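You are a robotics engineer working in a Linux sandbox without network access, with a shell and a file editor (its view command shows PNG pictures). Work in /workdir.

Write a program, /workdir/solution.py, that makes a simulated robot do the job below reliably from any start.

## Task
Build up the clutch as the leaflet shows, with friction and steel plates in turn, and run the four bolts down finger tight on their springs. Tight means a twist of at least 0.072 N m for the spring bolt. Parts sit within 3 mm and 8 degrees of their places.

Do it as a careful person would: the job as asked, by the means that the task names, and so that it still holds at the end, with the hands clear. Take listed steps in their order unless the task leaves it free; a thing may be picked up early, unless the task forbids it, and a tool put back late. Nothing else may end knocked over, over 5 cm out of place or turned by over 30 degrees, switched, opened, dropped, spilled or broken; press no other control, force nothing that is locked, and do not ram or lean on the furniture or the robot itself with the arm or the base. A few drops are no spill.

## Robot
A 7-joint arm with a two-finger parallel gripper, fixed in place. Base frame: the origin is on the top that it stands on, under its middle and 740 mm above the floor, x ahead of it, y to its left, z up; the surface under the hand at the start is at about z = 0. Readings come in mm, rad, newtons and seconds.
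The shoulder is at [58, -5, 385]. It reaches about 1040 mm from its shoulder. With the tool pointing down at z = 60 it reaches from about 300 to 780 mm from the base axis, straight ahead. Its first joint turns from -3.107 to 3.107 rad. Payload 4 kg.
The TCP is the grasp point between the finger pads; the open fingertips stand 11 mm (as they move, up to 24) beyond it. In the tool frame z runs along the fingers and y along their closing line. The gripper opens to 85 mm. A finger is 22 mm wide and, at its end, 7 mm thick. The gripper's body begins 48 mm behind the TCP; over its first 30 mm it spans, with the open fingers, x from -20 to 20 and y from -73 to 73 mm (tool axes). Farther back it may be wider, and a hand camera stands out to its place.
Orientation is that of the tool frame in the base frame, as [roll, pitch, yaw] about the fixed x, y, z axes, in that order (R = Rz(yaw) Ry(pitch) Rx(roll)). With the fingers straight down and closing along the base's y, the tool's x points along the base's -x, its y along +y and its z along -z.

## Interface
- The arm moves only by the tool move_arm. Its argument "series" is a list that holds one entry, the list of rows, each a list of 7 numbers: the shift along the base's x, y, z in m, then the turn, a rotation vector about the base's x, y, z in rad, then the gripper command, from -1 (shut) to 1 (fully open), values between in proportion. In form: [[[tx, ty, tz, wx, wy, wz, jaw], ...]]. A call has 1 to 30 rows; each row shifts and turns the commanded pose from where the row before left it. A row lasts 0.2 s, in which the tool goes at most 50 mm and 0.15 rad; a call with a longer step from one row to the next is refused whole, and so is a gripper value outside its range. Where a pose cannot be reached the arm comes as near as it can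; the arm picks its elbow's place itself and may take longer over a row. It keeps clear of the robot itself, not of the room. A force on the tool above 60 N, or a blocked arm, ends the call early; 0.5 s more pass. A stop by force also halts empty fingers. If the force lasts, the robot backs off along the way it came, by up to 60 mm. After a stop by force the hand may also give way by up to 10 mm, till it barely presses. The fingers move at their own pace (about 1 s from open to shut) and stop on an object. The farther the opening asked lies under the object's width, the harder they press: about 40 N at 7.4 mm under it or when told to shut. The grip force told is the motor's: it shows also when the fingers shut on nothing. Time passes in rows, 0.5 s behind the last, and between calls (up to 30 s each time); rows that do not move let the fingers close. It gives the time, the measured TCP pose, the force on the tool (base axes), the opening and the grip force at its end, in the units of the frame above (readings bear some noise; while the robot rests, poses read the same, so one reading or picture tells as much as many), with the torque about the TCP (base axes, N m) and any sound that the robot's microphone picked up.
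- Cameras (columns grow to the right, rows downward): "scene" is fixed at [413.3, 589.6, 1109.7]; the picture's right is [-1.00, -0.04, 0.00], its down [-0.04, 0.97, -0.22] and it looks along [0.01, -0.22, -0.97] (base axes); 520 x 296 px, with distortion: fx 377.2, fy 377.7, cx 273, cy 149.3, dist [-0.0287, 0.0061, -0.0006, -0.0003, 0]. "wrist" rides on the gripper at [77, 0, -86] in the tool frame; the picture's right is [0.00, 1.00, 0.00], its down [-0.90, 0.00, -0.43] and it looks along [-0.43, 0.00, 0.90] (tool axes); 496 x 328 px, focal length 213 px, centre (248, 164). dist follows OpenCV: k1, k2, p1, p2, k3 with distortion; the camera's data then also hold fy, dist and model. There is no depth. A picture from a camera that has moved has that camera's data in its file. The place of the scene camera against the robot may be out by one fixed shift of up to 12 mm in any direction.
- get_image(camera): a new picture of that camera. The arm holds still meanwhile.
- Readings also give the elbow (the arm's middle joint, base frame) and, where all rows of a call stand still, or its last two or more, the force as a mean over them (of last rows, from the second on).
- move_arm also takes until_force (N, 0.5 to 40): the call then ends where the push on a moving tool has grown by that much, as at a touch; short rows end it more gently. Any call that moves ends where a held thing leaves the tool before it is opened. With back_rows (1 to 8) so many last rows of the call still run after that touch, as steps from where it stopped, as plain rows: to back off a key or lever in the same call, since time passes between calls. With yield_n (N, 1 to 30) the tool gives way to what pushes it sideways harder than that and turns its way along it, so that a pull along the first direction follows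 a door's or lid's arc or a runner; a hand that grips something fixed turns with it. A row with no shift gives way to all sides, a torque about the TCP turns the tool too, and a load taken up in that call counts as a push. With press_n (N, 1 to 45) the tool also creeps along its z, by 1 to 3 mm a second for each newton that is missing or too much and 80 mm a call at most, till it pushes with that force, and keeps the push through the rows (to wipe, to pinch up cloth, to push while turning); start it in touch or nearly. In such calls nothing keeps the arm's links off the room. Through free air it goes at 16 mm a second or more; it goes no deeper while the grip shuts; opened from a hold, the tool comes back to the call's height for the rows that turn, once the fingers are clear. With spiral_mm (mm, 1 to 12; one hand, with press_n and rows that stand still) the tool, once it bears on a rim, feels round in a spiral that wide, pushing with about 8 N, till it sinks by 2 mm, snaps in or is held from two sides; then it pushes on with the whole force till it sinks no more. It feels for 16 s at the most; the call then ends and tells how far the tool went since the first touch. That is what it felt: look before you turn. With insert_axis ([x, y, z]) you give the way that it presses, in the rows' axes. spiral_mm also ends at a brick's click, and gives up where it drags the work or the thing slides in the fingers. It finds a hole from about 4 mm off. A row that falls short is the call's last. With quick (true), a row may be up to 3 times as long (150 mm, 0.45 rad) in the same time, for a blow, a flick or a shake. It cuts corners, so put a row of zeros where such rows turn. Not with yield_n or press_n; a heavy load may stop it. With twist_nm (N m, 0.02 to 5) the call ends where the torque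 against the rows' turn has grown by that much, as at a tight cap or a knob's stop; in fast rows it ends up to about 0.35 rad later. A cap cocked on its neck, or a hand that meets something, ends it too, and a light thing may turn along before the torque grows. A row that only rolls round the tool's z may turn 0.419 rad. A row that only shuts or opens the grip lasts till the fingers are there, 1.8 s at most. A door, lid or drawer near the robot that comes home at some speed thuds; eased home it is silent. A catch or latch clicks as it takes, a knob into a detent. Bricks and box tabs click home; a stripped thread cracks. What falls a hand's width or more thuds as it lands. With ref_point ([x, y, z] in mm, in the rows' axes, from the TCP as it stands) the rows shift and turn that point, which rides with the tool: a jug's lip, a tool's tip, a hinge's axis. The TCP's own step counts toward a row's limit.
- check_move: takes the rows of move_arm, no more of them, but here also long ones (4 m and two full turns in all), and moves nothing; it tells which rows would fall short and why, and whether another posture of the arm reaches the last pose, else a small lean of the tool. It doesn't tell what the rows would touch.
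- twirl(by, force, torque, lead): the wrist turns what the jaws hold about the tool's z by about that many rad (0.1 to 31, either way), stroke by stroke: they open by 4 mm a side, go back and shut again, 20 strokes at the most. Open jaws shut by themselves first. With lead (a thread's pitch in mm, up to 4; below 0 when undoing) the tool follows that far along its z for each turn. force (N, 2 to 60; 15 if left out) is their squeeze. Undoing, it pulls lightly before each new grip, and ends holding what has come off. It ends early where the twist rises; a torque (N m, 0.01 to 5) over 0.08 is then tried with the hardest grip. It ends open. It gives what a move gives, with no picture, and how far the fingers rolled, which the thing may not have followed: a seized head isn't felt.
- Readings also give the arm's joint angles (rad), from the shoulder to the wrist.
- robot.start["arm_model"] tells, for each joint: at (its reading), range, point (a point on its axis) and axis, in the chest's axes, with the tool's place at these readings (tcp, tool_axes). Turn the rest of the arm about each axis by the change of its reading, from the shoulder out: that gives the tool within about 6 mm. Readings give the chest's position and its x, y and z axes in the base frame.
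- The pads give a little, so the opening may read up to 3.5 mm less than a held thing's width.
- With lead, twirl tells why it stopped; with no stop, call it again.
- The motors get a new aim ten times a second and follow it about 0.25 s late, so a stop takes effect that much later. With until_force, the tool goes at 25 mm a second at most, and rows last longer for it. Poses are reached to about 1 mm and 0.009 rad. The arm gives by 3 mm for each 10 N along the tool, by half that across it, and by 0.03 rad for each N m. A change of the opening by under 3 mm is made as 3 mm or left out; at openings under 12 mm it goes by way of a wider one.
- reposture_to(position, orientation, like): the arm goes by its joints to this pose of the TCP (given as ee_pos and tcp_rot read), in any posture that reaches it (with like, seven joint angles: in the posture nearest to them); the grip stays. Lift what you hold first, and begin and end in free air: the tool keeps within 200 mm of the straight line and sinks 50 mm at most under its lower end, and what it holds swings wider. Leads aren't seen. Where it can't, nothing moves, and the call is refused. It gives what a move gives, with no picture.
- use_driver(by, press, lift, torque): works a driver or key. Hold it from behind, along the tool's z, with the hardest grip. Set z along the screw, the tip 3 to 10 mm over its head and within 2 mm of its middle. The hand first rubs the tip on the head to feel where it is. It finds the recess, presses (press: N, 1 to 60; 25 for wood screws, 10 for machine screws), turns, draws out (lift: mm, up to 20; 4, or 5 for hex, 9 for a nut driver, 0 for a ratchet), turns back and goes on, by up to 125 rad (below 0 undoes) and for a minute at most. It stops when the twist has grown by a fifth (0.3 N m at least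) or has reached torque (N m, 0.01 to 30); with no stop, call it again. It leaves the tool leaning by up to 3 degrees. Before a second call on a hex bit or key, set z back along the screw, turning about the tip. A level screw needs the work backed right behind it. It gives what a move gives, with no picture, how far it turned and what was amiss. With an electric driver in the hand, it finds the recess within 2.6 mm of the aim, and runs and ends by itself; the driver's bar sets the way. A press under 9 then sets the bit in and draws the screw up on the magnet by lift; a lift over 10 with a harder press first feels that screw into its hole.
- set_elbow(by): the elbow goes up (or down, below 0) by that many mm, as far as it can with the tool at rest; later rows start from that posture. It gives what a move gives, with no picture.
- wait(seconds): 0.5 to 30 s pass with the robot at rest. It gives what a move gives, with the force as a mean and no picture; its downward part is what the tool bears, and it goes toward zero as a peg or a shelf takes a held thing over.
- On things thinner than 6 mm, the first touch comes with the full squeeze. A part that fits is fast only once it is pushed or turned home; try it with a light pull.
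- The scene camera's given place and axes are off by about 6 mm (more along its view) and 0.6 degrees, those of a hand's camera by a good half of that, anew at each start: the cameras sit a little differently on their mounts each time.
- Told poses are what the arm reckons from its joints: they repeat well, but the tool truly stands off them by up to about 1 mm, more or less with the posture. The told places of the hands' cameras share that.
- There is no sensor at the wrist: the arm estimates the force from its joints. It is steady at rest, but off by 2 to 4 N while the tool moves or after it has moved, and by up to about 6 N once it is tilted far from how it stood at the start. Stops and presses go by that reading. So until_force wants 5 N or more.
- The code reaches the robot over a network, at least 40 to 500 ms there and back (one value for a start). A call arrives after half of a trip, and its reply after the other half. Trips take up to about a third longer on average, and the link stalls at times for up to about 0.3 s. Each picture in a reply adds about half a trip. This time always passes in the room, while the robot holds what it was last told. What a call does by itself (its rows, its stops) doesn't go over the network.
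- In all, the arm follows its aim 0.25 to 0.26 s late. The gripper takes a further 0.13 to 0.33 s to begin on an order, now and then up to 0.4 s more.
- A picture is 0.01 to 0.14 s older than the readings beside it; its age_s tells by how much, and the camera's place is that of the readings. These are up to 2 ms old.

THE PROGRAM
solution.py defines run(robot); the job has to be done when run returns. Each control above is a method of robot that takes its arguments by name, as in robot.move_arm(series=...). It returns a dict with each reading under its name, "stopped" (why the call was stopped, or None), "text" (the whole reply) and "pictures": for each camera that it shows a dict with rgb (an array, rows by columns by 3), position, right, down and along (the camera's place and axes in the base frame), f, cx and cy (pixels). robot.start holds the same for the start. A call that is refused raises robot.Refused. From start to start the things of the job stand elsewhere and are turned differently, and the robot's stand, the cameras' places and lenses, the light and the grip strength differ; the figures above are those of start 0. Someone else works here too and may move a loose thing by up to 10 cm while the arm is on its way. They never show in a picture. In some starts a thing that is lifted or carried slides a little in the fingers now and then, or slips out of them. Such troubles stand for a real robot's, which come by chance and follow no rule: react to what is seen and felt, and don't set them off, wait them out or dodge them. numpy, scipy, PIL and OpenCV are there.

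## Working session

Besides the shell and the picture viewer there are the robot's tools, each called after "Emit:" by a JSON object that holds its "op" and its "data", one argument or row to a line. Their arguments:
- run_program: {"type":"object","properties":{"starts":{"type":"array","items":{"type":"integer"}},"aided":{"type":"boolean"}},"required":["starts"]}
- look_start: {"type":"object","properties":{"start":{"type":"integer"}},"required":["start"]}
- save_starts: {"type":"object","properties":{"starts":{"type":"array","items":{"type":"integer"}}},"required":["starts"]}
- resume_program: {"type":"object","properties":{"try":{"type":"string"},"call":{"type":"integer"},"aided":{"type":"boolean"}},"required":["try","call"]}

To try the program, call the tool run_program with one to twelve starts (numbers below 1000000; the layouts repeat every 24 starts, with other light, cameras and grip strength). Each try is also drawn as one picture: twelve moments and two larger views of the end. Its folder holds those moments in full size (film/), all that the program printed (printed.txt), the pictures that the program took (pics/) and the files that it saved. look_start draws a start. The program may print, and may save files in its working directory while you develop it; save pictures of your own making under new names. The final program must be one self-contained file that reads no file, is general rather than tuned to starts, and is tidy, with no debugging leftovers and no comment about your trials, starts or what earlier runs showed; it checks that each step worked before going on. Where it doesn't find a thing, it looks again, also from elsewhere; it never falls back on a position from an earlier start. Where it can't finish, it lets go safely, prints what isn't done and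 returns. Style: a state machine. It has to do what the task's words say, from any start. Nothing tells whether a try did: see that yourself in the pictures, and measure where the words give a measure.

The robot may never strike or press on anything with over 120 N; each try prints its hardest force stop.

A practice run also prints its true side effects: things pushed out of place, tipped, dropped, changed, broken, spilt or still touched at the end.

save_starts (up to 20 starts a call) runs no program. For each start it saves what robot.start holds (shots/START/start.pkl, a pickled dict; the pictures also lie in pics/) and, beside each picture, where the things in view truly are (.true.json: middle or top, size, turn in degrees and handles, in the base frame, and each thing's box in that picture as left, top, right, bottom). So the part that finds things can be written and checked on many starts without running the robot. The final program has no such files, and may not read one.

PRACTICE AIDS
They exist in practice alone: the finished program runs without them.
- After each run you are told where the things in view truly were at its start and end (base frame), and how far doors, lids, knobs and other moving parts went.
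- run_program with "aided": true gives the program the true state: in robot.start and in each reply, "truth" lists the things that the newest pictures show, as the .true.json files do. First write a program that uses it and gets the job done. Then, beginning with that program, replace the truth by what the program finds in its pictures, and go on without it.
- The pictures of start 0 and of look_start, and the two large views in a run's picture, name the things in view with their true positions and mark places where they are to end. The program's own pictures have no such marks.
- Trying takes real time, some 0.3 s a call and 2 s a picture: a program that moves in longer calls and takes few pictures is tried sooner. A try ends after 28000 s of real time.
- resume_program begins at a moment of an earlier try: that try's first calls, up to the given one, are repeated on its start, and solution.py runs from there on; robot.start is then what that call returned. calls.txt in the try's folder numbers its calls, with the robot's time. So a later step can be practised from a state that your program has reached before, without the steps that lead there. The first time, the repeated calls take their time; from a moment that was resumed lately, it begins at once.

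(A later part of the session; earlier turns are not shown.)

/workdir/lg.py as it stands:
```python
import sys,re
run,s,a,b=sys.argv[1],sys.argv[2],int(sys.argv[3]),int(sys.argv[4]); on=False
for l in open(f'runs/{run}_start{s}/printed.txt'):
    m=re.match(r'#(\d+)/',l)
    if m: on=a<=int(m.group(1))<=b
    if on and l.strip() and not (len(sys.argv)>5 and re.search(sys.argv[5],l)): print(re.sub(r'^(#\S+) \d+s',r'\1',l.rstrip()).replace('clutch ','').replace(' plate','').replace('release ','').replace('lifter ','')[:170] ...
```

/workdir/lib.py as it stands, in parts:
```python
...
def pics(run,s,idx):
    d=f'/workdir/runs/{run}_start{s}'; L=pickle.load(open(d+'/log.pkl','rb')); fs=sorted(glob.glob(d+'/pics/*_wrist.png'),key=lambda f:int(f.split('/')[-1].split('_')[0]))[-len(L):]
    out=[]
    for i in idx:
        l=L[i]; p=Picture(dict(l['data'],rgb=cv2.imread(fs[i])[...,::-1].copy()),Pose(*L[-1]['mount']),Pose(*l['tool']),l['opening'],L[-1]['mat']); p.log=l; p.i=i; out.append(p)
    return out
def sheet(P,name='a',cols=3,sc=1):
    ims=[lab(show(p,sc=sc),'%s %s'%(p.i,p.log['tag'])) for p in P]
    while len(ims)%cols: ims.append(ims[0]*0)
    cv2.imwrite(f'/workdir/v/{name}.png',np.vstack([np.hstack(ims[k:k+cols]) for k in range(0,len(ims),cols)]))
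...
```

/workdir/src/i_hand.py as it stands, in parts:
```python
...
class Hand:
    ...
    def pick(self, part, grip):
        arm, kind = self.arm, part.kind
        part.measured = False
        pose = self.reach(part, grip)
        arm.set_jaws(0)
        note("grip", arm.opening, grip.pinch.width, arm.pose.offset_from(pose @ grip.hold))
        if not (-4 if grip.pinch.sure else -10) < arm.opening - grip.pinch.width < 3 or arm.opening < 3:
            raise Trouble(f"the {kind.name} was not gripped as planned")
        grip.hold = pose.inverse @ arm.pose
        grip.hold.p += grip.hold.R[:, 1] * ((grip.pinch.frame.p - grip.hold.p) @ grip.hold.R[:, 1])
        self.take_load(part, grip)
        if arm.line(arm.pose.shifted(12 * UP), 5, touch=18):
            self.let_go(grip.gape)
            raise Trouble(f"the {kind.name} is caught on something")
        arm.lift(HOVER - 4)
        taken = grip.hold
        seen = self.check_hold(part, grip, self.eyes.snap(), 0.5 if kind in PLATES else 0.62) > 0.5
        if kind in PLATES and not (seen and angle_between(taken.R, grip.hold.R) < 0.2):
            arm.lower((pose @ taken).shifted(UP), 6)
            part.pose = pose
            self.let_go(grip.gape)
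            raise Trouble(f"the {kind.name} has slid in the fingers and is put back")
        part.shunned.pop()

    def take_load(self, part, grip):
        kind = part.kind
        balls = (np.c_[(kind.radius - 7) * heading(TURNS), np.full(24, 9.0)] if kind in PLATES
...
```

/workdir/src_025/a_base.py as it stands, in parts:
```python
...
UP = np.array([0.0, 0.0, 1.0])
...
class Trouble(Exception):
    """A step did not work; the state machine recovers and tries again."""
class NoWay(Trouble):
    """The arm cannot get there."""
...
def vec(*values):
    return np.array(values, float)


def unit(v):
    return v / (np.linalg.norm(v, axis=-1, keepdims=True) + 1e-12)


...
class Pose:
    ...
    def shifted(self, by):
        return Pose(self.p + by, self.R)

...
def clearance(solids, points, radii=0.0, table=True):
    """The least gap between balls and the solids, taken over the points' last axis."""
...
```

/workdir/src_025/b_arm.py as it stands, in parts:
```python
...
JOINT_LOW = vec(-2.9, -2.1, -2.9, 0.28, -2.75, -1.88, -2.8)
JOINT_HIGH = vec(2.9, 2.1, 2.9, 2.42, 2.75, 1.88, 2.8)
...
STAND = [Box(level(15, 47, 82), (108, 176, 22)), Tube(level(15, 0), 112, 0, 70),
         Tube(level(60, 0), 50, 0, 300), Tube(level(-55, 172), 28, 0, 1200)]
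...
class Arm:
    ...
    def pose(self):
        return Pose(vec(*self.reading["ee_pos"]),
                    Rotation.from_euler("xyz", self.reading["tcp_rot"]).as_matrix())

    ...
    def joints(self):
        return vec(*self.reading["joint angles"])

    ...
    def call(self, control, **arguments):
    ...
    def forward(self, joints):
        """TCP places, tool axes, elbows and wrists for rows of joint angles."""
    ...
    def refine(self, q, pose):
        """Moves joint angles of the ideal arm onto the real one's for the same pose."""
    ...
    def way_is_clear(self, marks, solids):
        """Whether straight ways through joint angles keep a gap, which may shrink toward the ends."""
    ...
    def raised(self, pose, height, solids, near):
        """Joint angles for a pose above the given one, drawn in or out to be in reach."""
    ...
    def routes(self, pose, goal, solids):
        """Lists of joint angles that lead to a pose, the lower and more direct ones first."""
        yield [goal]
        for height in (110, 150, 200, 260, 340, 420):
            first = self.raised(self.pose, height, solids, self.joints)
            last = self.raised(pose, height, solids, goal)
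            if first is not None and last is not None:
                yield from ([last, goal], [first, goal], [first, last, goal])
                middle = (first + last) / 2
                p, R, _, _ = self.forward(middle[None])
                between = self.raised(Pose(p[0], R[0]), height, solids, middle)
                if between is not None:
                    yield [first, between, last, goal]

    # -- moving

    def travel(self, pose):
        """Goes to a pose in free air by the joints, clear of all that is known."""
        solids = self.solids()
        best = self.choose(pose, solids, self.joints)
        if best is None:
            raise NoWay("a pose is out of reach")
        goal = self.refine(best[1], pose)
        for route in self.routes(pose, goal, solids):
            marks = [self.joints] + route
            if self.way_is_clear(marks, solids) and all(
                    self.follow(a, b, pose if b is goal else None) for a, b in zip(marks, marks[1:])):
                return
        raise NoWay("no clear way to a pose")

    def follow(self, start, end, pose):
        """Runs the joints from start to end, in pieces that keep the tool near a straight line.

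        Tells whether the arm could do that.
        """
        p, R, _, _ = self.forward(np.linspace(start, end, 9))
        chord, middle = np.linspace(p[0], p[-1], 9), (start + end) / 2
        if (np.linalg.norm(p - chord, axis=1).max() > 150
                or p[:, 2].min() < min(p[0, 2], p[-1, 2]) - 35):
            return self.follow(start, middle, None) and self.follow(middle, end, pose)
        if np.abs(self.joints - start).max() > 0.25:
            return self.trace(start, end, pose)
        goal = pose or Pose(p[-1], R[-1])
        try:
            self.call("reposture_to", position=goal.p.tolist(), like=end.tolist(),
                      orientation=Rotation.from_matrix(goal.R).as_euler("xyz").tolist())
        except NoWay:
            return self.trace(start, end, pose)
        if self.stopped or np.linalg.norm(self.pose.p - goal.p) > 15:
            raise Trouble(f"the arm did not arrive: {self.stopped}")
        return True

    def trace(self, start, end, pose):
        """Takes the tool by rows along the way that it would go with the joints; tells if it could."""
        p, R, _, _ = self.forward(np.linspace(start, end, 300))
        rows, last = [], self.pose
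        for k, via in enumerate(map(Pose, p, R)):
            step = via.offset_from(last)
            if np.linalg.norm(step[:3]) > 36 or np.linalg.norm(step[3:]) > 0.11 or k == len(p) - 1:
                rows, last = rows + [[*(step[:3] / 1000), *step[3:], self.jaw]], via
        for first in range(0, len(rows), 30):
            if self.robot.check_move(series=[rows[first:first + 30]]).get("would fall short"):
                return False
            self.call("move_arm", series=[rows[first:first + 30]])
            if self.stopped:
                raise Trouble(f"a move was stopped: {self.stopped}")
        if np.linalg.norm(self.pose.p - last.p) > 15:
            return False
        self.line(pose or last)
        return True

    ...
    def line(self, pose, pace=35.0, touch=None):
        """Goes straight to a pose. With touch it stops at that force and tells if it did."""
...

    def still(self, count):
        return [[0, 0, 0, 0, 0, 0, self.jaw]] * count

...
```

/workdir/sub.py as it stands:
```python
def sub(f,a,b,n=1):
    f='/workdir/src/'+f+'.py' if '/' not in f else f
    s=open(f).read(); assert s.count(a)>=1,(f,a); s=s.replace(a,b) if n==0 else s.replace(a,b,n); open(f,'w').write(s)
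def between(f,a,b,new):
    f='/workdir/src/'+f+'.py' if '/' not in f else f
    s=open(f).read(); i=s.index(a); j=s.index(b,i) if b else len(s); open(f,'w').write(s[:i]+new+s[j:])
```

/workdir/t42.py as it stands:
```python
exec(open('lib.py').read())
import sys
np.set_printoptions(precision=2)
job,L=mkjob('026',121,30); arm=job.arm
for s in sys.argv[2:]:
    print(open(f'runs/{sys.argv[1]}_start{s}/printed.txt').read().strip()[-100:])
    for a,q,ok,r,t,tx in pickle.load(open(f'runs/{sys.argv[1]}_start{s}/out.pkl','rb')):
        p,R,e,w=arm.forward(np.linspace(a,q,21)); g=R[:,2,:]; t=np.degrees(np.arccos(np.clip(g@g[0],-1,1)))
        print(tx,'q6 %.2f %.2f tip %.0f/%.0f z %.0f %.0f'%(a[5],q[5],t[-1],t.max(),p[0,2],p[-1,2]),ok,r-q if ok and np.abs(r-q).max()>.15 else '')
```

Emit:
{"op": "run_program", "data": {
  "starts": [4],
  "aided": true
}}

```text
start 4: the program ran to its end; ended at 251 s after 107 calls; force stops 0; side effects: clutch spring2 is still touched; picture: runs/029_start4/film.png
truly, at the start (base frame, mm): friction plate middle [241.0, 811.0, 14.0], turned -87.0 degrees; steel plate middle [263.0, 162.0, 13.0], turned -73.0 degrees; friction plate middle [189.0, 664.0, 14.0], turned -87.0 degrees; steel plate middle [278.0, 15.0, 13.0], turned -51.0 degrees; friction plate middle [388.0, 759.0, 14.0], turned -87.0 degrees; steel plate middle [418.0, 178.0, 13.0], turned -29.0 degrees; friction plate middle [336.0, 612.0, 14.0], turned -87.0 degrees; clutch pressure plate middle [311.0, 100.0, 23.0], turned 87.0 degrees; release bearing middle [206.0, 279.0, 24.0], turned -89.0 degrees; lifter pin middle [348.0, 321.0, 20.0], turned -169.0 degrees; clutch spring middle [201.0, 463.0, 34.0], turned -89.0 degrees; clutch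 spring middle [202.0, 417.0, 34.0], turned -89.0 degrees; clutch spring middle [203.0, 371.0, 34.0], turned -89.0 degrees; clutch spring middle [205.0, 325.0, 34.0], turned -89.0 degrees; spring bolt middle [497.0, 370.0, 10.0], turned 8.0 degrees; spring bolt middle [404.0, 505.0, 10.0], turned 123.0 degrees
truly, at the end (base frame, mm): friction plate middle [241.0, 811.0, 14.0], turned -87.0 degrees; steel plate middle [263.0, 162.0, 13.0], turned -73.0 degrees; friction plate middle [189.0, 664.0, 14.0], turned -87.0 degrees; steel plate middle [278.0, 15.0, 13.0], turned -51.0 degrees; friction plate middle [388.0, 759.0, 14.0], turned -87.0 degrees; steel plate middle [418.0, 178.0, 13.0], turned -29.0 degrees; friction plate middle [336.0, 612.0, 14.0], turned -87.0 degrees; clutch pressure plate middle [311.0, 100.0, 23.0], turned 87.0 degrees; release bearing middle [206.0, 279.0, 24.0], turned -89.0 degrees; lifter pin middle [348.0, 321.0, 20.0], turned -169.0 degrees; clutch spring middle [201.0, 463.0, 34.0], turned -89.0 degrees; clutch spring middle [202.0, 417.0, 34.0], turned -89.0 degrees; clutch spring middle [497.0, 0.0, 432.0], turned -165.0 degrees; clutch spring middle [205.0, 325.0, 34.0], turned -89.0 degrees; spring bolt middle [497.0, 370.0, 10.0], turned 8.0 degrees; spring bolt middle [404.0, 505.0, 10.0], turned 123.0 degrees
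```

```bash
cd /workdir && python t42.py 029 4
```

```text
4 0.1 | -0.1 0.2 -0.1]
#48/16 121s hold spring 2 0.75 0.75 [-1.8 -0.2 0.0 | 0.0 0.0 0.0] 17.20
58 41
to0a q6 1.49 0.54 tip 28/28 z 451 296 True 
to0b q6 0.53 -0.41 tip 31/31 z 297 188 False 
to0ba q6 0.53 0.06 tip 10/10 z 297 229 True 
to0bb q6 0.05 -0.41 tip 22/22 z 229 188 True 
T0/-0.1 q6 -0.42 0.24 tip 36/36 z 188 198 False 
T0/-0.1a q6 -0.42 -0.09 tip 22/22 z 188 187 True 
T0/-0.1b q6 -0.10 0.24 tip 15/15 z 187 198 True 
home q6 0.25 1.49 tip 23/23 z 198 451 True 
to8a q6 1.49 0.35 tip 64/64 z 451 546 True 
to8b q6 0.34 -0.79 tip 29/29 z 546 365 False 
to8ba q6 0.34 -0.22 tip 6/6 z 546 502 False 
to8baa q6 0.34 0.06 tip 5/5 z 546 542 True 
to8bab q6 0.06 -0.22 tip 5/5 z 543 502 True 
to8bb q6 -0.22 -0.79 tip 28/28 z 501 365 True 
T8/-0.5 q6 -0.80 0.42 tip 21/27 z 364 455 False 
T8/-0.5a q6 -0.80 -0.19 tip 25/25 z 364 465 True 
T8/-0.5b q6 -0.20 0.42 tip 8/8 z 465 455 False 
T8/-0.5ba q6 -0.20 0.11 tip 5/5 z 465 482 True 
T8/-0.5bb q6 0.12 0.42 tip 7/7 z 482 455 True 
home q6 0.42 1.49 tip 56/56 z 455 451 True 
to28 q6 1.49 0.39 tip 20/22 z 451 195 True 
T28/-0.2 q6 0.39 -0.21 tip 24/24 z 194 198 False 
T28/-0.2a q6 0.39 0.09 tip 15/15 z 194 208 True 
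T28/-0.2b q6 0.09 -0.21 tip 14/14 z 208 198 True 
homea q6 -0.23 0.63 tip 18/20 z 198 372 False 
homeaa q6 -0.23 0.20 tip 17/17 z 198 299 False 
homeaaa q6 -0.23 -0.01 tip 11/11 z 198 247 True 
homeaab q6 -0.02 0.20 tip 7/7 z 248 299 True 
homeab q6 0.19 0.63 tip 7/7 z 299 372 True 
homeb q6 0.64 1.49 tip 43/43 z 372 451 True 
to36a q6 1.49 0.57 tip 32/32 z 451 337 True 
to36b q6 0.57 -0.36 tip 17/17 z 337 237 True 
T36/-0.3 q6 -0.34 0.93 tip 44/44 z 236 240 False 
T36/-0.3a q6 -0.34 0.30 tip 26/26 z 236 231 True 
T36/-0.3b q6 0.30 0.93 tip 24/24 z 231 240 True 
home q6 0.93 1.49 tip 15/15 z 240 451 True 
to44 q6 1.49 0.42 tip 24/26 z 451 250 True 
T44/-0.5 q6 0.42 -0.53 tip 36/36 z 250 295 False 
T44/-0.5a q6 0.42 -0.06 tip 22/22 z 250 284 True 
T44/-0.5b q6 -0.04 -0.53 tip 17/17 z 284 295 False 
T44/-0.5ba q6 -0.04 -0.29 tip 9/9 z 284 296 True 
T44/-0.5bb q6 -0.29 -0.53 tip 9/9 z 296 295 True 
homea q6 -0.54 0.48 tip 14/18 z 296 430 False 
homeaa q6 -0.54 -0.03 tip 16/16 z 296 381 False 
homeaaa q6 -0.54 -0.28 tip 10/10 z 296 337 True 
homeaab q6 -0.28 -0.03 tip 6/6 z 338 381 True 
homeab q6 -0.01 0.48 tip 2/2 z 381 430 True 
homeb q6 0.47 1.49 tip 48/48 z 429 451 True 
to48 q6 1.49 0.49 tip 20/20 z 451 205 True 
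T48/-0.2 q6 0.49 -0.14 tip 27/27 z 205 203 False 
T48/-0.2a q6 0.49 0.17 tip 17/17 z 205 219 True 
T48/-0.2b q6 0.18 -0.14 tip 18/18 z 218 203 False 
T48/-0.2ba q6 0.18 0.02 tip 9/9 z 218 215 True 
T48/-0.2bb q6 0.02 -0.14 tip 10/10 z 215 203 True 
homea q6 -0.13 0.68 tip 14/17 z 203 369 False 
homeaa q6 -0.13 0.27 tip 15/15 z 203 302 True 
homeab q6 0.28 0.68 tip 5/5 z 302 369 True 
homeb q6 0.67 1.49 tip 41/41 z 369 451 True 
```

```bash
cd /workdir && cp -r src src_026 && cat > p12.py <<'EOF'
from sub import *
sub('b_arm','''                if between is not None:
                    yield [first, between, last, goal]
''','''                if between is not None:
                    yield [first, between, last, goal]
        for height in (150, 260, 340, 420):
            first = self.refine(self.joints, self.pose.shifted(UP * max(0, height - self.pose.p[2])))
            last = self.raised(pose, height, solids, goal)
            if last is not None and (first > JOINT_LOW).all() and (first < JOINT_HIGH).all():
                yield from ([first, goal], [first, last, goal])
''')
between('b_arm','''            if self.way_is_clear(marks, solids) and all(''','''    def trace(''','''            if self.way_is_clear(marks, solids) and all(
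                    self.follow(a, b, pose if b is goal else None, solids) for a, b in zip(marks, marks[1:])):
                return
        raise NoWay("no clear way to a pose")

    def follow(self, start, end, pose, solids, splits=4):
        """Runs the joints from start to end; tells whether the arm could do that.

        The way is halved where it bends far from a straight line, or where the robot refuses it.
        """
        if np.abs(self.joints - start).max() > 0.25:
            start = self.joints
            if not self.way_is_clear([start, end], solids):
                return False
        p, R, _, _ = self.forward(np.linspace(start, end, 9))
        if (np.linalg.norm(p - np.linspace(p[0], p[-1], 9), axis=1).max() < 150
                and p[:, 2].min() > min(p[0, 2], p[-1, 2]) - 35):
            if self.reposture(pose or Pose(p[-1], R[-1]), end):
                return True
            if not splits:
                return self.trace(start, end, pose)
            splits -= 1
        middle = (start + end) / 2
        return self.follow(start, middle, None, solids, splits) and self.follow(middle, end, pose, solids, splits)

    def reposture(self, pose, joints):
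        """Goes to a pose by the joints; tells whether the robot took the order."""
        try:
            self.call("reposture_to", position=pose.p.tolist(), like=joints.tolist(),
                      orientation=Rotation.from_matrix(pose.R).as_euler("xyz").tolist())
        except NoWay:
            return False
        if self.stopped or np.linalg.norm(self.pose.p - pose.p) > 15:
            raise Trouble(f"the arm did not arrive: {self.stopped}")
        return True

''')
EOF
python p12.py && python t41.py | cut -c1-420; python lg.py 026 124 300 335 | head -40; python lg.py 026 127 55 100; python lg.py 026 127 255 290
```

```text
121 prev q [[1.6, 0.9, -0.5, 2.0, -1.9, -0.7, 0.6], [1.6, 0.9, -0.5, 2.0, -1.9, -0.7, 0.7], [-0.0, 1.7, -1.2, 1.7, -2.4, -1.1, 1.6]]
 postures here [(np.float64(0.07), [0.6, 1.2, 0.0, 1.7, -0.7, 1.2, -0.2]), (np.float64(0.39), [0.4, 1.2, -0.4, 1.7, -0.4, 1.0, -0.5]), (np.float64(0.45), [0.9, 1.2, 0.4, 1.7, -1.0, 1.4, -0.0]), (np.float64(0.7), [0.2, 1.3, -0.7, 1.7, -0.0, 0.9, -0.9])]
 elbow [[478. -24. 342.]] wrist [[449. 276. 253.]] link 48.630712444818656 lean [54.00652928]
 q [-0.   1.7 -1.3  1.7 -2.4 -1.1  1.6] goal [ 1.3  0.7 -0.   2.2  0.9  0.2  1.3]
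   1:-66/48 2:-62/48 2:-90/48 3:-90/48 4:-90/48 2:-51/48 2:-92/48 3:-92/48 4:-92/48 2:-41/48 2:-91/48 3:-91/48 4:-91/48 2:-37/48 2:-92/48 3:-92/48 4:-92/48 2:-41/48 2:-116/48 3:-116/48 4:-116/48 2:-36/48 2:-137/48 3:-137/48 4:-137/48 2:-33/48 3:-29/48 2:-12/48 3:16/48
 q [-0.1  1.5 -1.4  1.7 -2.6 -1.2  1.5] goal [ 1.3  0.7 -0.   2.2  0.9  0.2  1.3]
   1:-20/68 2:-19/68 2:-76/68 3:-76/68 4:-76/68 2:-14/68 2:-76/68 3:-76/68 4:-76/68 2:-12/68 2:-76/68 3:-76/68 4:-76/68 2:-15/68 2:-86/68 3:-86/68 4:-86/68 2:-5/68 2:-101/68 3:-101/68 4:-101/68 2:4/68 2:-115/68 3:-115/68 4:-115/68 2:-20/68 3:-14/68 2:-12/68 3:16/68
125 prev q [[1.6, 0.9, -0.4, 2.2, -1.6, -0.6, 0.5], [1.5, 0.9, -0.5, 2.2, -1.7, -0.6, 0.6], [-0.2, 1.7, -1.2, 1.7, -2.5, -1.0, 1.6]]
 postures here [(np.float64(0.09), [0.5, 1.2, 0.0, 1.7, -0.9, 1.1, -0.3]), (np.float64(0.4), [0.2, 1.2, -0.4, 1.7, -0.5, 0.9, -0.5]), (np.float64(0.46), [0.7, 1.2, 0.4, 1.7, -1.1, 1.4, -0.1]), (np.float64(0.71), [0.0, 1.3, -0.7, 1.7, -0.1, 0.8, -0.9])]
 elbow [[472. -83. 355.]] wrist [[477. 215. 254.]] link 51.60992396319129 lean [53.97519971]
 q [-0.2  1.7 -1.2  1.7 -2.5 -1.   1.6] goal [ 1.2  0.7 -0.   2.1  0.7  0.2  1.6]
   1:-66/51 2:-61/51 2:-29/51 3:-29/51 4:-29/51 2:-51/51 2:-31/51 3:-31/51 4:-31/51 2:-40/51 2:-73/51 3:-73/51 4:-73/51 2:-38/51 2:-72/51 3:-72/51 4:-72/51 2:-41/51 2:-96/51 3:-96/51 4:-96/51 2:-41/51 2:-117/51 3:-117/51 4:-117/51 2:-35/51 3:-26/51 2:-11/51 3:12/51
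 q [-0.2  1.4 -1.4  1.8 -2.6 -1.1  1.5] goal [ 1.2  0.7 -0.   2.1  0.7  0.2  1.6]
   1:-19/71 2:-15/71 2:22/71 3:22/71 4:22/71 2:-16/71 2:22/71 3:22/71 4:22/71 2:-15/71 2:22/71 3:22/71 4:22/71 2:-4/71 2:-68/71 3:-68/71 4:-68/71 2:2/71 2:-82/71 3:-82/71 4:-82/71 2:3/71 2:-97/71 3:-97/71 4:-97/71 2:-19/71 3:-16/71 2:-11/71 3:12/71
126 prev q [[1.6, 0.9, -0.5, 1.9, -1.9, -0.7, 0.7], [1.5, 0.9, -0.5, 1.9, -1.9, -0.7, 0.7], [-0.0, 1.8, -1.4, 1.4, -2.4, -1.3, 1.7]]
 postures here [(np.float64(0.07), [0.5, 1.2, -0.0, 1.5, -0.7, 1.3, -0.3]), (np.float64(0.39), [0.3, 1.3, -0.4, 1.5, -0.4, 1.2, -0.6]), (np.float64(0.44), [0.7, 1.3, 0.4, 1.5, -0.9, 1.5, -0.1]), (np.float64(0.7), [0.2, 1.4, -0.7, 1.5, -0.0, 1.1, -0.8])]
 elbow [[471. -31. 298.]] wrist [[515. 274. 235.]] link 38.61700971085206 lean [57.78321139]
 q [-0.   1.8 -1.4  1.4 -2.4 -1.3  1.7] goal [ 1.2  0.7 -0.   2.1  0.7  0.2  1.6]
   1:-74/38 2:-69/38 2:-113/38 3:-113/38 4:-113/38 2:-59/38 2:-102/38 3:-102/38 4:-102/38 2:-49/38 2:-108/38 3:-108/38 4:-108/38 2:-39/38 2:-116/38 3:-116/38 4:-116/38 2:-37/38 2:-127/38 3:-127/38 4:-127/38 2:-36/38 2:-144/38 3:-144/38 4:-144/38 2:-36/38 3:-35/38 2:-12/38 3:7/38 2:9/38 3:9/38*
 q [-0.1  1.6 -1.5  1.5 -2.6 -1.4  1.5] goal [ 1.2  0.7 -0.   2.1  0.7  0.2  1.6]
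   1:-33/57 2:-27/57 2:-101/57 3:-101/57 4:-101/57 2:-13/57 2:-101/57 3:-101/57 4:-101/57 2:-14/57 2:-101/57 3:-101/57 4:-101/57 2:-11/57 2:-104/57 3:-104/57 4:-104/57 2:-2/57 2:-112/57 3:-112/57 4:-112/57 2:-2/57 2:-124/57 3:-124/57 4:-124/57 2:-33/57 3:-13/57 2:-12/57 3:7/57 2:20/57 3:54/57*
#300/79 seat bearing 0.76 0 [1.0 0.2 -0.6 | -0.3 0.5 0.0]
#300/79 check bearing True False choose
#307/81 measure pin 2 0.73 [-70.3 21.2 19.5] 0.00
#307/81 ===== 9 pin [-70.3 21.2 19.5] tilt 0 2
      T pin [-69.7 20.9 20.0] yaw 101 tilt 1
#307/81 plan basket 0.00 w 15.00 25.00 lean 15.00 [-4.0 0.0 19.1] t 5.74
#310/82 hover pin 0.67 [-0.0 -0.6 0.0 | 0.0 0.0 0.0]
#315/82 grip 14.90 15.00 [-0.2 -0.3 -0.2 | -0.0 -0.1 0.1]
#318/83 hold pin 2 0.89 0.89 [0.8 -0.4 -0.2 | -0.0 -0.0 -0.0] 14.90
#318/83 !! put ('pin', 9) tcp [-79.6 23.1 88.2] w 14.90
Trouble: no clear way to a pose
#320 REFUSED [1.08, 0.66, 0.5, 2.18, 1.84, -0.46, 1.83] [1.04, 0.78, 0.25, 1.77, 1.0, 0.33, 1.16] [346.0, 311.0, 134.0] [539.0, 372.0, 176.0] True  it found no way there;
#326/84 hold pin 2 0.91 0.91 [0.3 -0.0 -0.1 | -0.0 -0.0 0.0] 14.90
#326/84 drift 0.91 [0.2 -0.1 0.0 | 0.0 0.0 -0.0]
#329/84 down False [-0.2 1.6 0.2 | -0.0 0.0 -0.1] [0.7 0.2 -2.0]
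#58/18 measure friction 2 0.64 [240.3 138.1 13.5] 0.00
#58/18 ===== 0 friction [240.3 138.1 13.5] tilt 0 2
      T friction [239.7 137.3 14.0] yaw -168 tilt 0
#58/18 plan basket 0.00 w 11.70 21.70 lean 10.00 [0.0 0.0 16.7] t 1.17
#61/19 hover friction 0.71 [-1.0 -0.5 -0.0 | 0.0 0.1 -0.1]
#65/19 grip 11.50 11.70 [-0.1 -0.5 -0.0 | -0.0 0.1 0.1]
#68/20 hold friction 1 0.70 0.70 [-0.1 -0.9 -0.4 | -0.2 -0.2 -0.9] 11.50
#68/20 !! put ('friction', 0) tcp [191.6 145.0 74.5] w 11.50
Trouble: no clear way to a pose
#73/21 hold friction 91 0.32 0.34 [-0.4 -0.1 -1.3 | 7.5 -6.4 22.2] 11.50
#73/21 !! put ('friction', 0) tcp [-47.4 17.5 126.8] w 11.50
Trouble: the friction is not seen in the fingers
#76/22 hold friction 91 0.36 0.36 [-0.8 -0.5 -0.4 | -2.0 -2.6 -0.2] 11.50
#76/22 !! put ('friction', 0) tcp [-47.6 17.8 126.6] w 11.50
Trouble: the friction is not seen in the fingers
#77/22 !! put ('friction', 0) tcp [-47.1 18.1 172.2] w 11.50
Trouble: no clear way to a pose
#78/22 !! put ('friction', 0) tcp [-46.7 18.1 217.5] w 11.50
Trouble: no clear way to a pose
#90/24 measure friction 2 0.54 [-4.9 2.0 68.3] 0.69
#92/25 block 0.86 [0.3 0.2 0.0 | 0.0 0.0 -0.0]
#92/25 ===== 0 friction [-4.9 2.0 68.3] tilt 1 2
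      T friction [-5.2 2.3 68.0] yaw 179 tilt 1
#92/25 plan basket 0.00 w 17.50 27.50 lean 0.69 [0.0 0.0 16.6] t 2.13
#95/26 hover friction 0.76 [-0.1 -0.6 0.4 | -0.2 0.1 0.1]
#99/26 grip 17.50 17.50 [-0.2 -0.6 -0.4 | 0.0 -0.1 -0.2]
#259/67 measure friction 2 0.72 [395.4 110.2 13.5] 0.00
#259/67 ===== 6 friction [395.4 110.2 13.5] tilt 0 2
      T friction [395.7 109.3 14.0] yaw -168 tilt 0
#259/67 plan basket 0.00 w 11.70 21.70 lean 15.00 [0.0 0.0 16.7] t 2.40
#263/68 hover friction 0.72 [-0.3 -0.1 0.0 | 0.1 -0.1 0.0]
#266/68 grip 11.50 11.70 [0.4 -0.0 -0.3 | -0.1 0.3 0.1]
#269/69 hold friction 1 0.75 0.75 [0.2 -0.4 -0.3 | -0.1 0.0 -0.7] 11.50
#269/69 !! put ('friction', 6) tcp [345.6 115.5 74.0] w 11.50
Trouble: no clear way to a pose
#274/70 hold friction 91 0.25 0.39 [-8.3 1.8 -7.8 | 17.3 28.0 18.2] 10.80
#274/70 !! put ('friction', 6) tcp [-48.8 16.8 128.7] w 10.80
Trouble: the friction is not seen in the fingers
#277/71 hold friction 91 0.26 0.37 [-3.8 -4.9 -0.2 | 26.8 32.4 18.7] 10.80
#277/71 !! put ('friction', 6) tcp [-48.5 16.6 128.5] w 10.80
Trouble: the friction is not seen in the fingers
#282/71 down False [0.6 0.8 3.5 | 0.2 0.2 0.3] [1.5 0.6 5.4]
#289/73 measure friction 2 0.69 [-238.0 191.8 13.5] 0.00
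#289/73 ===== 6 friction [-238.0 191.8 13.5] tilt 0 2
      T friction [-238.3 191.2 14.0] yaw 131 tilt 0
#289/73 plan basket 0.00 w 11.70 21.70 lean 10.00 [0.0 0.0 16.7] t 7.30
```

```bash
cd /workdir && python - <<'EOF'
exec(open('lib.py').read())
P=pics('026',127,[19,20,21,22,69,70]); sheet(P,cols=3)
for p in P: print(p.i,p.tool.p.round(),np.round(p.log['q'],2),[ (np.round(t['centre']),t['yaw'],t['tilt']) for t in p.log['truth'] if 'friction' in t['name'] and np.linalg.norm(vec(*t['centre'])-p.tool.p)<90])
EOF
sed -n 66,80p runs/026_start127/calls.txt
```

```text
19 [218. 225.  66.] [ 1.02  0.78 -0.    2.26  0.24  0.27  0.14] [(array([170., 232.,  14.]), 12.0, 0)]
20 [218. 224.  74.] [ 1.01  0.75 -0.01  2.27  0.24  0.28  0.13] [(array([168., 231.,  58.]), 13.0, 0)]
21 [457. 351. 127.] [0.76 0.94 0.01 1.33 0.07 1.03 0.36] [(array([415., 368.,  91.]), 1.0, 26)]
22 [457. 351. 126.] [0.76 0.94 0.   1.33 0.08 1.03 0.36] [(array([415., 368.,  91.]), 1.0, 26)]
69 [ 64. 254.  74.] [ 1.5   0.78 -0.02  2.24 -0.06  0.38 -0.06] [(array([ 14., 259.,  58.]), 13.0, 0)]
70 [458. 352. 129.] [ 0.77  1.   -0.02  1.21  0.11  1.19  0.34] [(array([419., 373.,  86.]), -5.0, 29)]
66 137.3 s move_arm
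67 137.4 s get_image
68 139.1 s move_arm
69 140.3 s reposture_to
70 143.5 s reposture_to
71 144.4 s reposture_to
72 144.5 s get_image
73 146.5 s move_arm
74 147.7 s reposture_to
75 147.8 s get_image
76 149.8 s move_arm
77 151.4 s move_arm
78 156.7 s move_arm
79 158.4 s move_arm
80 159.6 s move_arm
```

View /workdir/v/a.png

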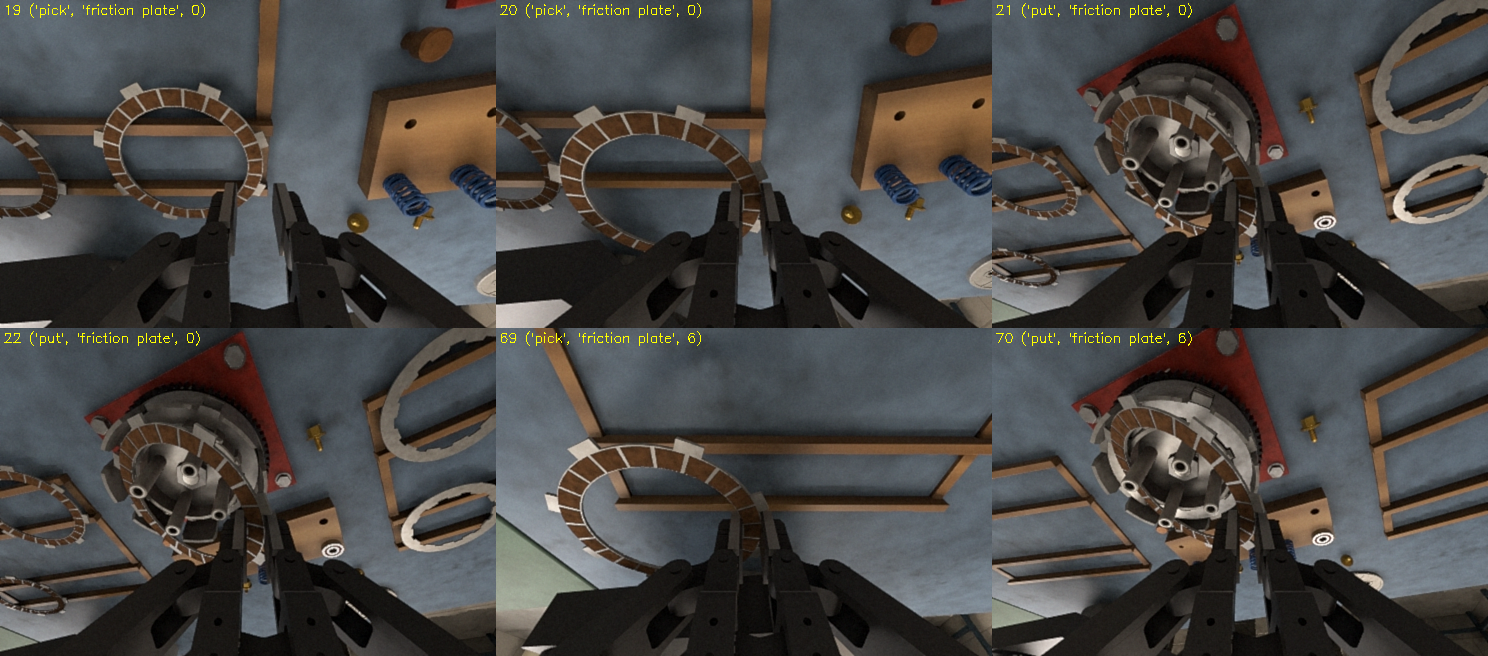

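```bash
cd /workdir && cat > p13.py <<'EOF'
from sub import *
between('b_arm','''        for height in (150, 260, 340, 420):
            first = self.refine(''','''    # -- moving''','''        for height, lean in itertools.product((150, 260), (0, 0.4, 0.8)):
            first = self.refine(self.joints, self.pose.shifted(UP * max(0, height - self.pose.p[2])))
            last = self.raised(pose, height, solids, goal)
            if last is not None and (first > JOINT_LOW).all() and (first < JOINT_HIGH).all():
                yield [first] + [first - lean * np.eye(7)[1]] * (lean > 0) + [last, goal]

''')
sub('b_arm','''    def still(self''','''    def leave_stand(self):
        """Draws the held part out from under the edge of the robot's stand."""
        top = STAND[0]
        shifts = np.outer(np.arange(0, 90, 10), unit((self.pose.p - top.pose.p) * [1, 1, 0]))
        balls = self.pose(self.load[:, :3]) * [1, 1, 0] + top.pose.p[2] * UP
        gaps = clearance([top], balls + shifts[:, None], self.load[:, 3])
        if gaps[0] < 5:
            self.line(self.pose.shifted(shifts[(gaps > 10).argmax()]))

    def still(self''')
sub('i_hand','''        part.shunned.pop()

    def take_load''','''        part.shunned.pop()
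        arm.leave_stand()

    def take_load''')
EOF
python p13.py && python t41.py | grep '1:' | cut -c200-420; python lg.py 026 122 280 365; python lg.py 026 122 765 830
```

```text
6/48 2:-137/48 3:-137/48 4:-137/48 3:-29/48 4:19/48* 4:19/48* 3:16/48 4:19/48* 4:19/48*
8 2:-115/68 3:-115/68 4:-115/68 3:-14/68 4:54/68* 4:54/68* 3:16/68 4:54/68* 4:54/68*
1 2:-117/51 3:-117/51 4:-117/51 3:-26/51 4:15/51* 4:15/51* 3:12/51 4:15/51* 4:15/51*
97/71 4:-97/71 3:-16/71 4:54/71* 4:54/71* 3:12/71 4:54/71* 4:54/71*
-127/38 2:-36/38 2:-144/38 3:-144/38 4:-144/38 3:-35/38 4:9/38* 4:9/38* 3:7/38 4:9/38* 4:9/38*
112/57 2:-2/57 2:-124/57 3:-124/57 4:-124/57 3:-13/57 4:54/57* 4:54/57* 3:7/57 4:54/57* 4:54/57*
#280/77 measure pin 2 0.00 [-460.0 35.6 53.0] 77.00
#282/78 measure pin 3 0.07 [-455.1 19.9 42.9] 90.00
#284/79 measure pin 2 0.00 [-459.6 16.1 61.5] 77.00
#284/79 !! inspect ('pin', 9) tcp [-450.8 20.8 147.9] w 85.20
Trouble: the pin is not where it was thought to be
#287/80 block 0.93 [-1.6 -0.5 0.0 | 0.0 0.0 -0.0]
#293/83 search [('lif', [-417, -111, 4])]
#297/85 measure pin 2 0.00 [-414.1 -108.1 6.7] 77.00
#301/86 measure pin 3 0.56 [-409.9 -108.5 7.5] 90.00
#301/86 ===== 9 pin [-409.9 -108.5 7.5] tilt 90 3
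#301/86 plan bench 90.00 w 25.72 35.72 lean 0.00 [-9.5 -0.0 16.8] t 0.83
#304/87 hover pin 0.55 [-1.2 0.7 0.0 | -0.0 -0.0 3.4]
#307/87 grip 0.00 25.72 [0.3 -0.8 -0.1 | 0.0 0.1 -0.1]
#307/87 !! pick ('pin', 9) tcp [-416.4 -118.9 24.2] w 0.00
Trouble: the pin was not gripped as planned
#314/89 measure pin 2 0.00 [-406.5 -95.7 6.7] 77.00
#317/90 measure pin 3 0.55 [-398.3 -102.8 7.5] 90.00
#317/90 ===== 9 pin [-398.3 -102.8 7.5] tilt 90 3
#317/90 plan bench 90.00 w 15.91 25.91 lean 0.00 [-7.0 -0.0 17.1] t 0.76
#320/91 hover pin 0.62 [1.8 0.9 0.0 | -0.0 -0.0 -0.4]
#323/91 grip 8.00 15.91 [0.2 -1.4 -0.2 | 0.2 -0.1 -0.2]
#326/92 hold pin 2 0.65 0.65 [0.6 -0.7 -0.1 | 0.0 0.0 0.0] 8.00
#333/92 down False [0.5 0.2 2.8 | 0.6 0.6 -0.0] [1.2 -1.2 6.5]
#340/94 measure pin 2 0.00 [123.1 319.1 22.6] 90.00
#342/95 measure pin 3 0.48 [123.4 319.8 22.4] 90.00
#344/96 measure pin 2 0.50 [122.0 311.0 20.2] 77.00
#344/96 !! inspect ('pin', 9) tcp [119.0 318.1 85.4] w 85.20
Trouble: the pin is not where it was thought to be
#347/97 block 0.82 [-0.1 -0.3 0.0 | 0.0 0.0 -0.0]
#353/100 search [('lif', [14, 275, 18])]
#357/102 measure pin 2 0.79 [17.2 271.8 11.5] 0.00
#357/102 ===== 9 pin [17.2 271.8 11.5] tilt 0 2
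      T pin [16.5 271.0 12.0] yaw 50 tilt 0
#357/102 plan basket 0.00 w 15.00 25.00 lean 0.00 [0.0 0.0 19.1] t 0.22
#360/103 hover pin 0.00 [-0.0 0.0 0.0 | 0.0 0.0 0.0]
#360/103 !! pick ('pin', 9) tcp [17.4 272.7 73.9] w 24.80
Trouble: the pin is not seen where it was
#768/187 measure bolt 2 0.00 [47.9 256.0 8.0] 61.00
#770/188 measure bolt 3 0.45 [48.2 258.0 8.0] 61.00
#772/189 measure bolt 2 0.51 [47.8 257.7 8.0] 61.00
#772/189 !! inspect ('bolt', 15) tcp [62.4 268.1 88.3] w 84.80
Trouble: the bolt is not where it was thought to be
#775/190 block 0.85 [-0.9 -0.0 0.0 | 0.0 0.0 -0.1]
#781/193 search [('bol', [-87, 254, 10]), ('bol', [213, 230, 10]), ('bol', [52, 258, 10])]
#785/195 measure bolt 2 0.00 [48.5 257.5 8.0] 61.00
#787/196 measure bolt 3 0.70 [48.1 257.6 8.0] 61.00
#789/197 block 0.87 [0.1 0.1 0.0 | 0.0 0.0 0.0]
#789/197 ===== 15 bolt [48.1 257.6 8.0] tilt 61 3
#789/197 plan bench 61.00 w 22.78 32.78 lean 0.00 [-9.5 -0.0 17.0] t 0.86
#792/198 hover bolt 0.91 [-0.3 0.2 0.0 | 0.0 -0.0 -2.2]
#797/198 !! pick ('bolt', 15) tcp [55.1 248.3 47.9] w 32.50 stopped in row 3: the force on the tool changed by as much as was asked; the com
Trouble: the fingers met something beside the bolt
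#803/200 measure bolt 2 0.00 [49.1 258.8 8.0] 61.00
#805/201 measure bolt 3 0.70 [48.1 257.1 8.0] 61.00
#807/202 block 0.89 [0.4 -0.3 0.0 | 0.0 0.0 -0.0]
#807/202 ===== 15 bolt [48.1 257.1 8.0] tilt 61 3
      T spring bolt [47.6 257.2 7.0] yaw -122 tilt 60
#807/202 plan block 0.00 w 19.00 29.00 lean 15.00 [-4.0 -0.0 20.0] t 4.42
#810/203 hover bolt 0.91 [0.2 0.7 0.0 | 0.0 -0.0 -4.2]
#814/203 !! pick ('bolt', 15) tcp [59.2 255.2 48.2] w 28.80 stopped in row 3: the force on the tool changed by as much as was asked; the com
Trouble: the fingers met something beside the bolt
#820/205 measure bolt 2 0.00 [45.2 256.6 8.0] 61.00
#822/206 measure bolt 3 0.57 [45.4 257.0 8.0] 61.00
#824/207 block 0.86 [0.4 0.5 0.0 | 0.0 0.0 0.0]
#824/207 ===== 15 bolt [45.4 257.0 8.0] tilt 61 3
#824/207 plan bench 61.00 w 23.41 33.41 lean 0.00 [9.5 0.0 16.9] t 1.60
#827/208 hover bolt 0.37 [0.9 -0.6 0.0 | -0.0 -0.0 -5.3]
#827/208 !! pick ('bolt', 15) tcp [50.0 247.1 62.4] w 33.20
Trouble: the bolt is not seen where it was
```

```bash
cd /workdir && python lg.py 026 122 255 281; python lg.py 026 122 360 385;  python lg.py 026 122 740 768; python lg.py 026 122 827 870 'measure|block'; sed -n 792,800p runs/026_start122/calls.txt; python - <<'EOF'
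exec(open('lib.py').read())
P=pics('026',122,[76,78,87,92,95,103,198,203,208]); sheet(P,cols=3)
for p in P: print(p.i,p.tool.p.round(),np.round(p.log['q'],2))
EOF
```

```text
#257/71 hover bearing 0.84 [-0.5 -0.4 0.0 | 0.0 0.0 0.0]
#260/71 grip 25.50 26.00 [0.5 -0.7 0.0 | 0.0 -0.2 -0.0]
#263/72 hold bearing 2 0.85 0.85 [-1.0 -0.3 -0.0 | 0.0 -0.0 -0.0] 25.50
#267/73 hold bearing 2 0.80 0.80 [0.2 -0.0 0.0 | 0.0 -0.0 0.0] 25.50
#267/73 drift 0.87 [-0.3 -0.5 0.8 | 0.0 0.0 0.0]
#269/73 down False [-0.7 -0.5 -1.1 | 0.1 -0.0 -0.0] [0.3 -0.4 0.9]
#276/75 seat bearing 0.83 0 [-0.7 -0.4 -0.7 | 0.4 0.1 0.0]
#276/75 check bearing True False choose
#280/77 measure pin 2 0.00 [-460.0 35.6 53.0] 77.00
#360/103 hover pin 0.00 [-0.0 0.0 0.0 | 0.0 0.0 0.0]
#360/103 !! pick ('pin', 9) tcp [17.4 272.7 73.9] w 24.80
Trouble: the pin is not seen where it was
#366/105 measure pin 2 0.00 [34.8 257.6 21.5] 90.00
#368/106 measure pin 3 0.44 [34.7 257.2 21.9] 90.00
#373/107 measure pin 2 0.00 [18.2 246.8 21.9] 90.00
#373/107 !! inspect ('pin', 9) tcp [8.0 248.7 84.7] w 85.20
Trouble: the pin is not where it was thought to be
#376/108 block 0.86 [0.3 -0.3 0.0 | 0.0 0.0 -0.1]
#382/111 search [('lif', [25, 332, 10])]
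#742/183 hover bolt 0.91 [0.2 -0.2 0.0 | 0.0 0.0 0.0]
#745/183 twirl 7.99 [-0.1 -0.4 6.9] 0.15 21.20
#747/183 twirl 7.99 [-0.9 -0.2 5.7] 0.62 21.20
#749/183 twirl 7.99 [-0.2 -0.4 3.8] 0.52 21.20
#751/183 twirl 7.99 [-0.2 -0.6 3.3] 0.51 21.20
#753/183 twirl 4.68 [-0.8 -1.1 1.3] 0.60 19.50 it turns too hard, or the strokes slip, at about 0.17 N m
#755/183 twirl 0.54 [-0.7 -1.1 2.1] 0.34 21.20 the twist at the wrist rose to the torque asked for
#757/183 twirl 0.04 [-0.7 -1.1 1.9] 0.24 19.20 the twist at the wrist rose to the torque asked for
#764/185 seat bolt 0.93 0 [-0.1 -0.2 -0.6 | 1.2 0.8 -0.0]
#764/185 check bolt True True choose
#768/187 measure bolt 2 0.00 [47.9 256.0 8.0] 61.00
#827/208 hover bolt 0.37 [0.9 -0.6 0.0 | -0.0 -0.0 -5.3]
#827/208 !! pick ('bolt', 15) tcp [50.0 247.1 62.4] w 33.20
Trouble: the bolt is not seen where it was
#833/210 ===== 15 bolt [-91.6 251.8 10.1] tilt 110 2
      T spring bolt [-91.4 251.2 10.0] yaw 134 tilt 112
#833/210 plan bench 110.00 w 24.37 34.37 lean 15.00 [-7.0 0.0 19.9] t 4.08
#836/211 hover bolt 0.86 [-0.2 0.1 0.0 | 0.0 0.0 -0.6]
#840/211 grip 18.00 24.37 [-0.0 -0.0 0.0 | 0.0 0.1 0.1]
#843/212 hold bolt 2 0.76 0.76 [-2.3 2.0 -2.0 | -0.0 11.5 -0.0] 18.00
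#849/212 down True [-0.3 0.2 3.1 | -0.2 -0.2 0.0] [0.9 -0.2 0.7]
#856/214 ===== 15 bolt [118.4 389.2 10.1] tilt 110 2
      T spring bolt [118.6 387.8 10.0] yaw 128 tilt 112
#856/214 plan bench 110.00 w 24.84 34.84 lean 0.00 [-0.0 0.0 16.9] t 0.48
#859/215 hover bolt 0.89 [-0.1 -0.3 0.0 | -0.0 0.0 -1.0]
#863/215 grip 24.50 24.84 [-0.9 0.3 0.2 | -0.1 0.2 0.0]
#866/216 hold bolt 2 0.88 0.88 [-0.6 -0.5 0.1 | 0.0 -0.0 -0.0] 24.50
#870/216 down False [0.1 0.1 0.2 | -0.0 0.0 -0.1] [1.5 -0.8 0.0]
792 1492.2 s move_arm
793 1493.3 s move_arm
794 1494.5 s move_arm
795 1495.4 s move_arm
796 1497.2 s move_arm
797 1502.1 s reposture_to
798 1502.2 s get_image
799 1505.0 s reposture_to
800 1505.0 s get_image
76 [-114. -287.  147.] [-2.    0.62  0.04  2.02  0.11  0.7   0.38]
78 [-113. -302.  147.] [-2.19  0.51  0.03  2.36 -0.98  0.17 -1.54]
87 [ -76. -433.   60.] [-1.87  0.87  0.02  1.83 -0.02  0.44 -0.2 ]
92 [ -50. -418.   69.] [-1.84  0.83 -0.01  1.92  0.02  0.4   1.8 ]
95 [463.   3.  86.] [ 0.24  0.77 -0.    2.24  1.77  0.33  0.36]
103 [360. -46.  74.] [-0.15  0.74  0.01  2.34 -0.09  0.06 -0.54]
198 [398. -71.  62.] [-0.2   0.78  0.01  2.2  -0.02  0.16 -0.82]
203 [401. -64.  63.] [-0.2   0.87 -0.02  1.93  0.02  0.61 -0.02]
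208 [393. -72.  62.] [-0.21  0.78  0.01  2.22 -0.03  0.14  2.08]
```

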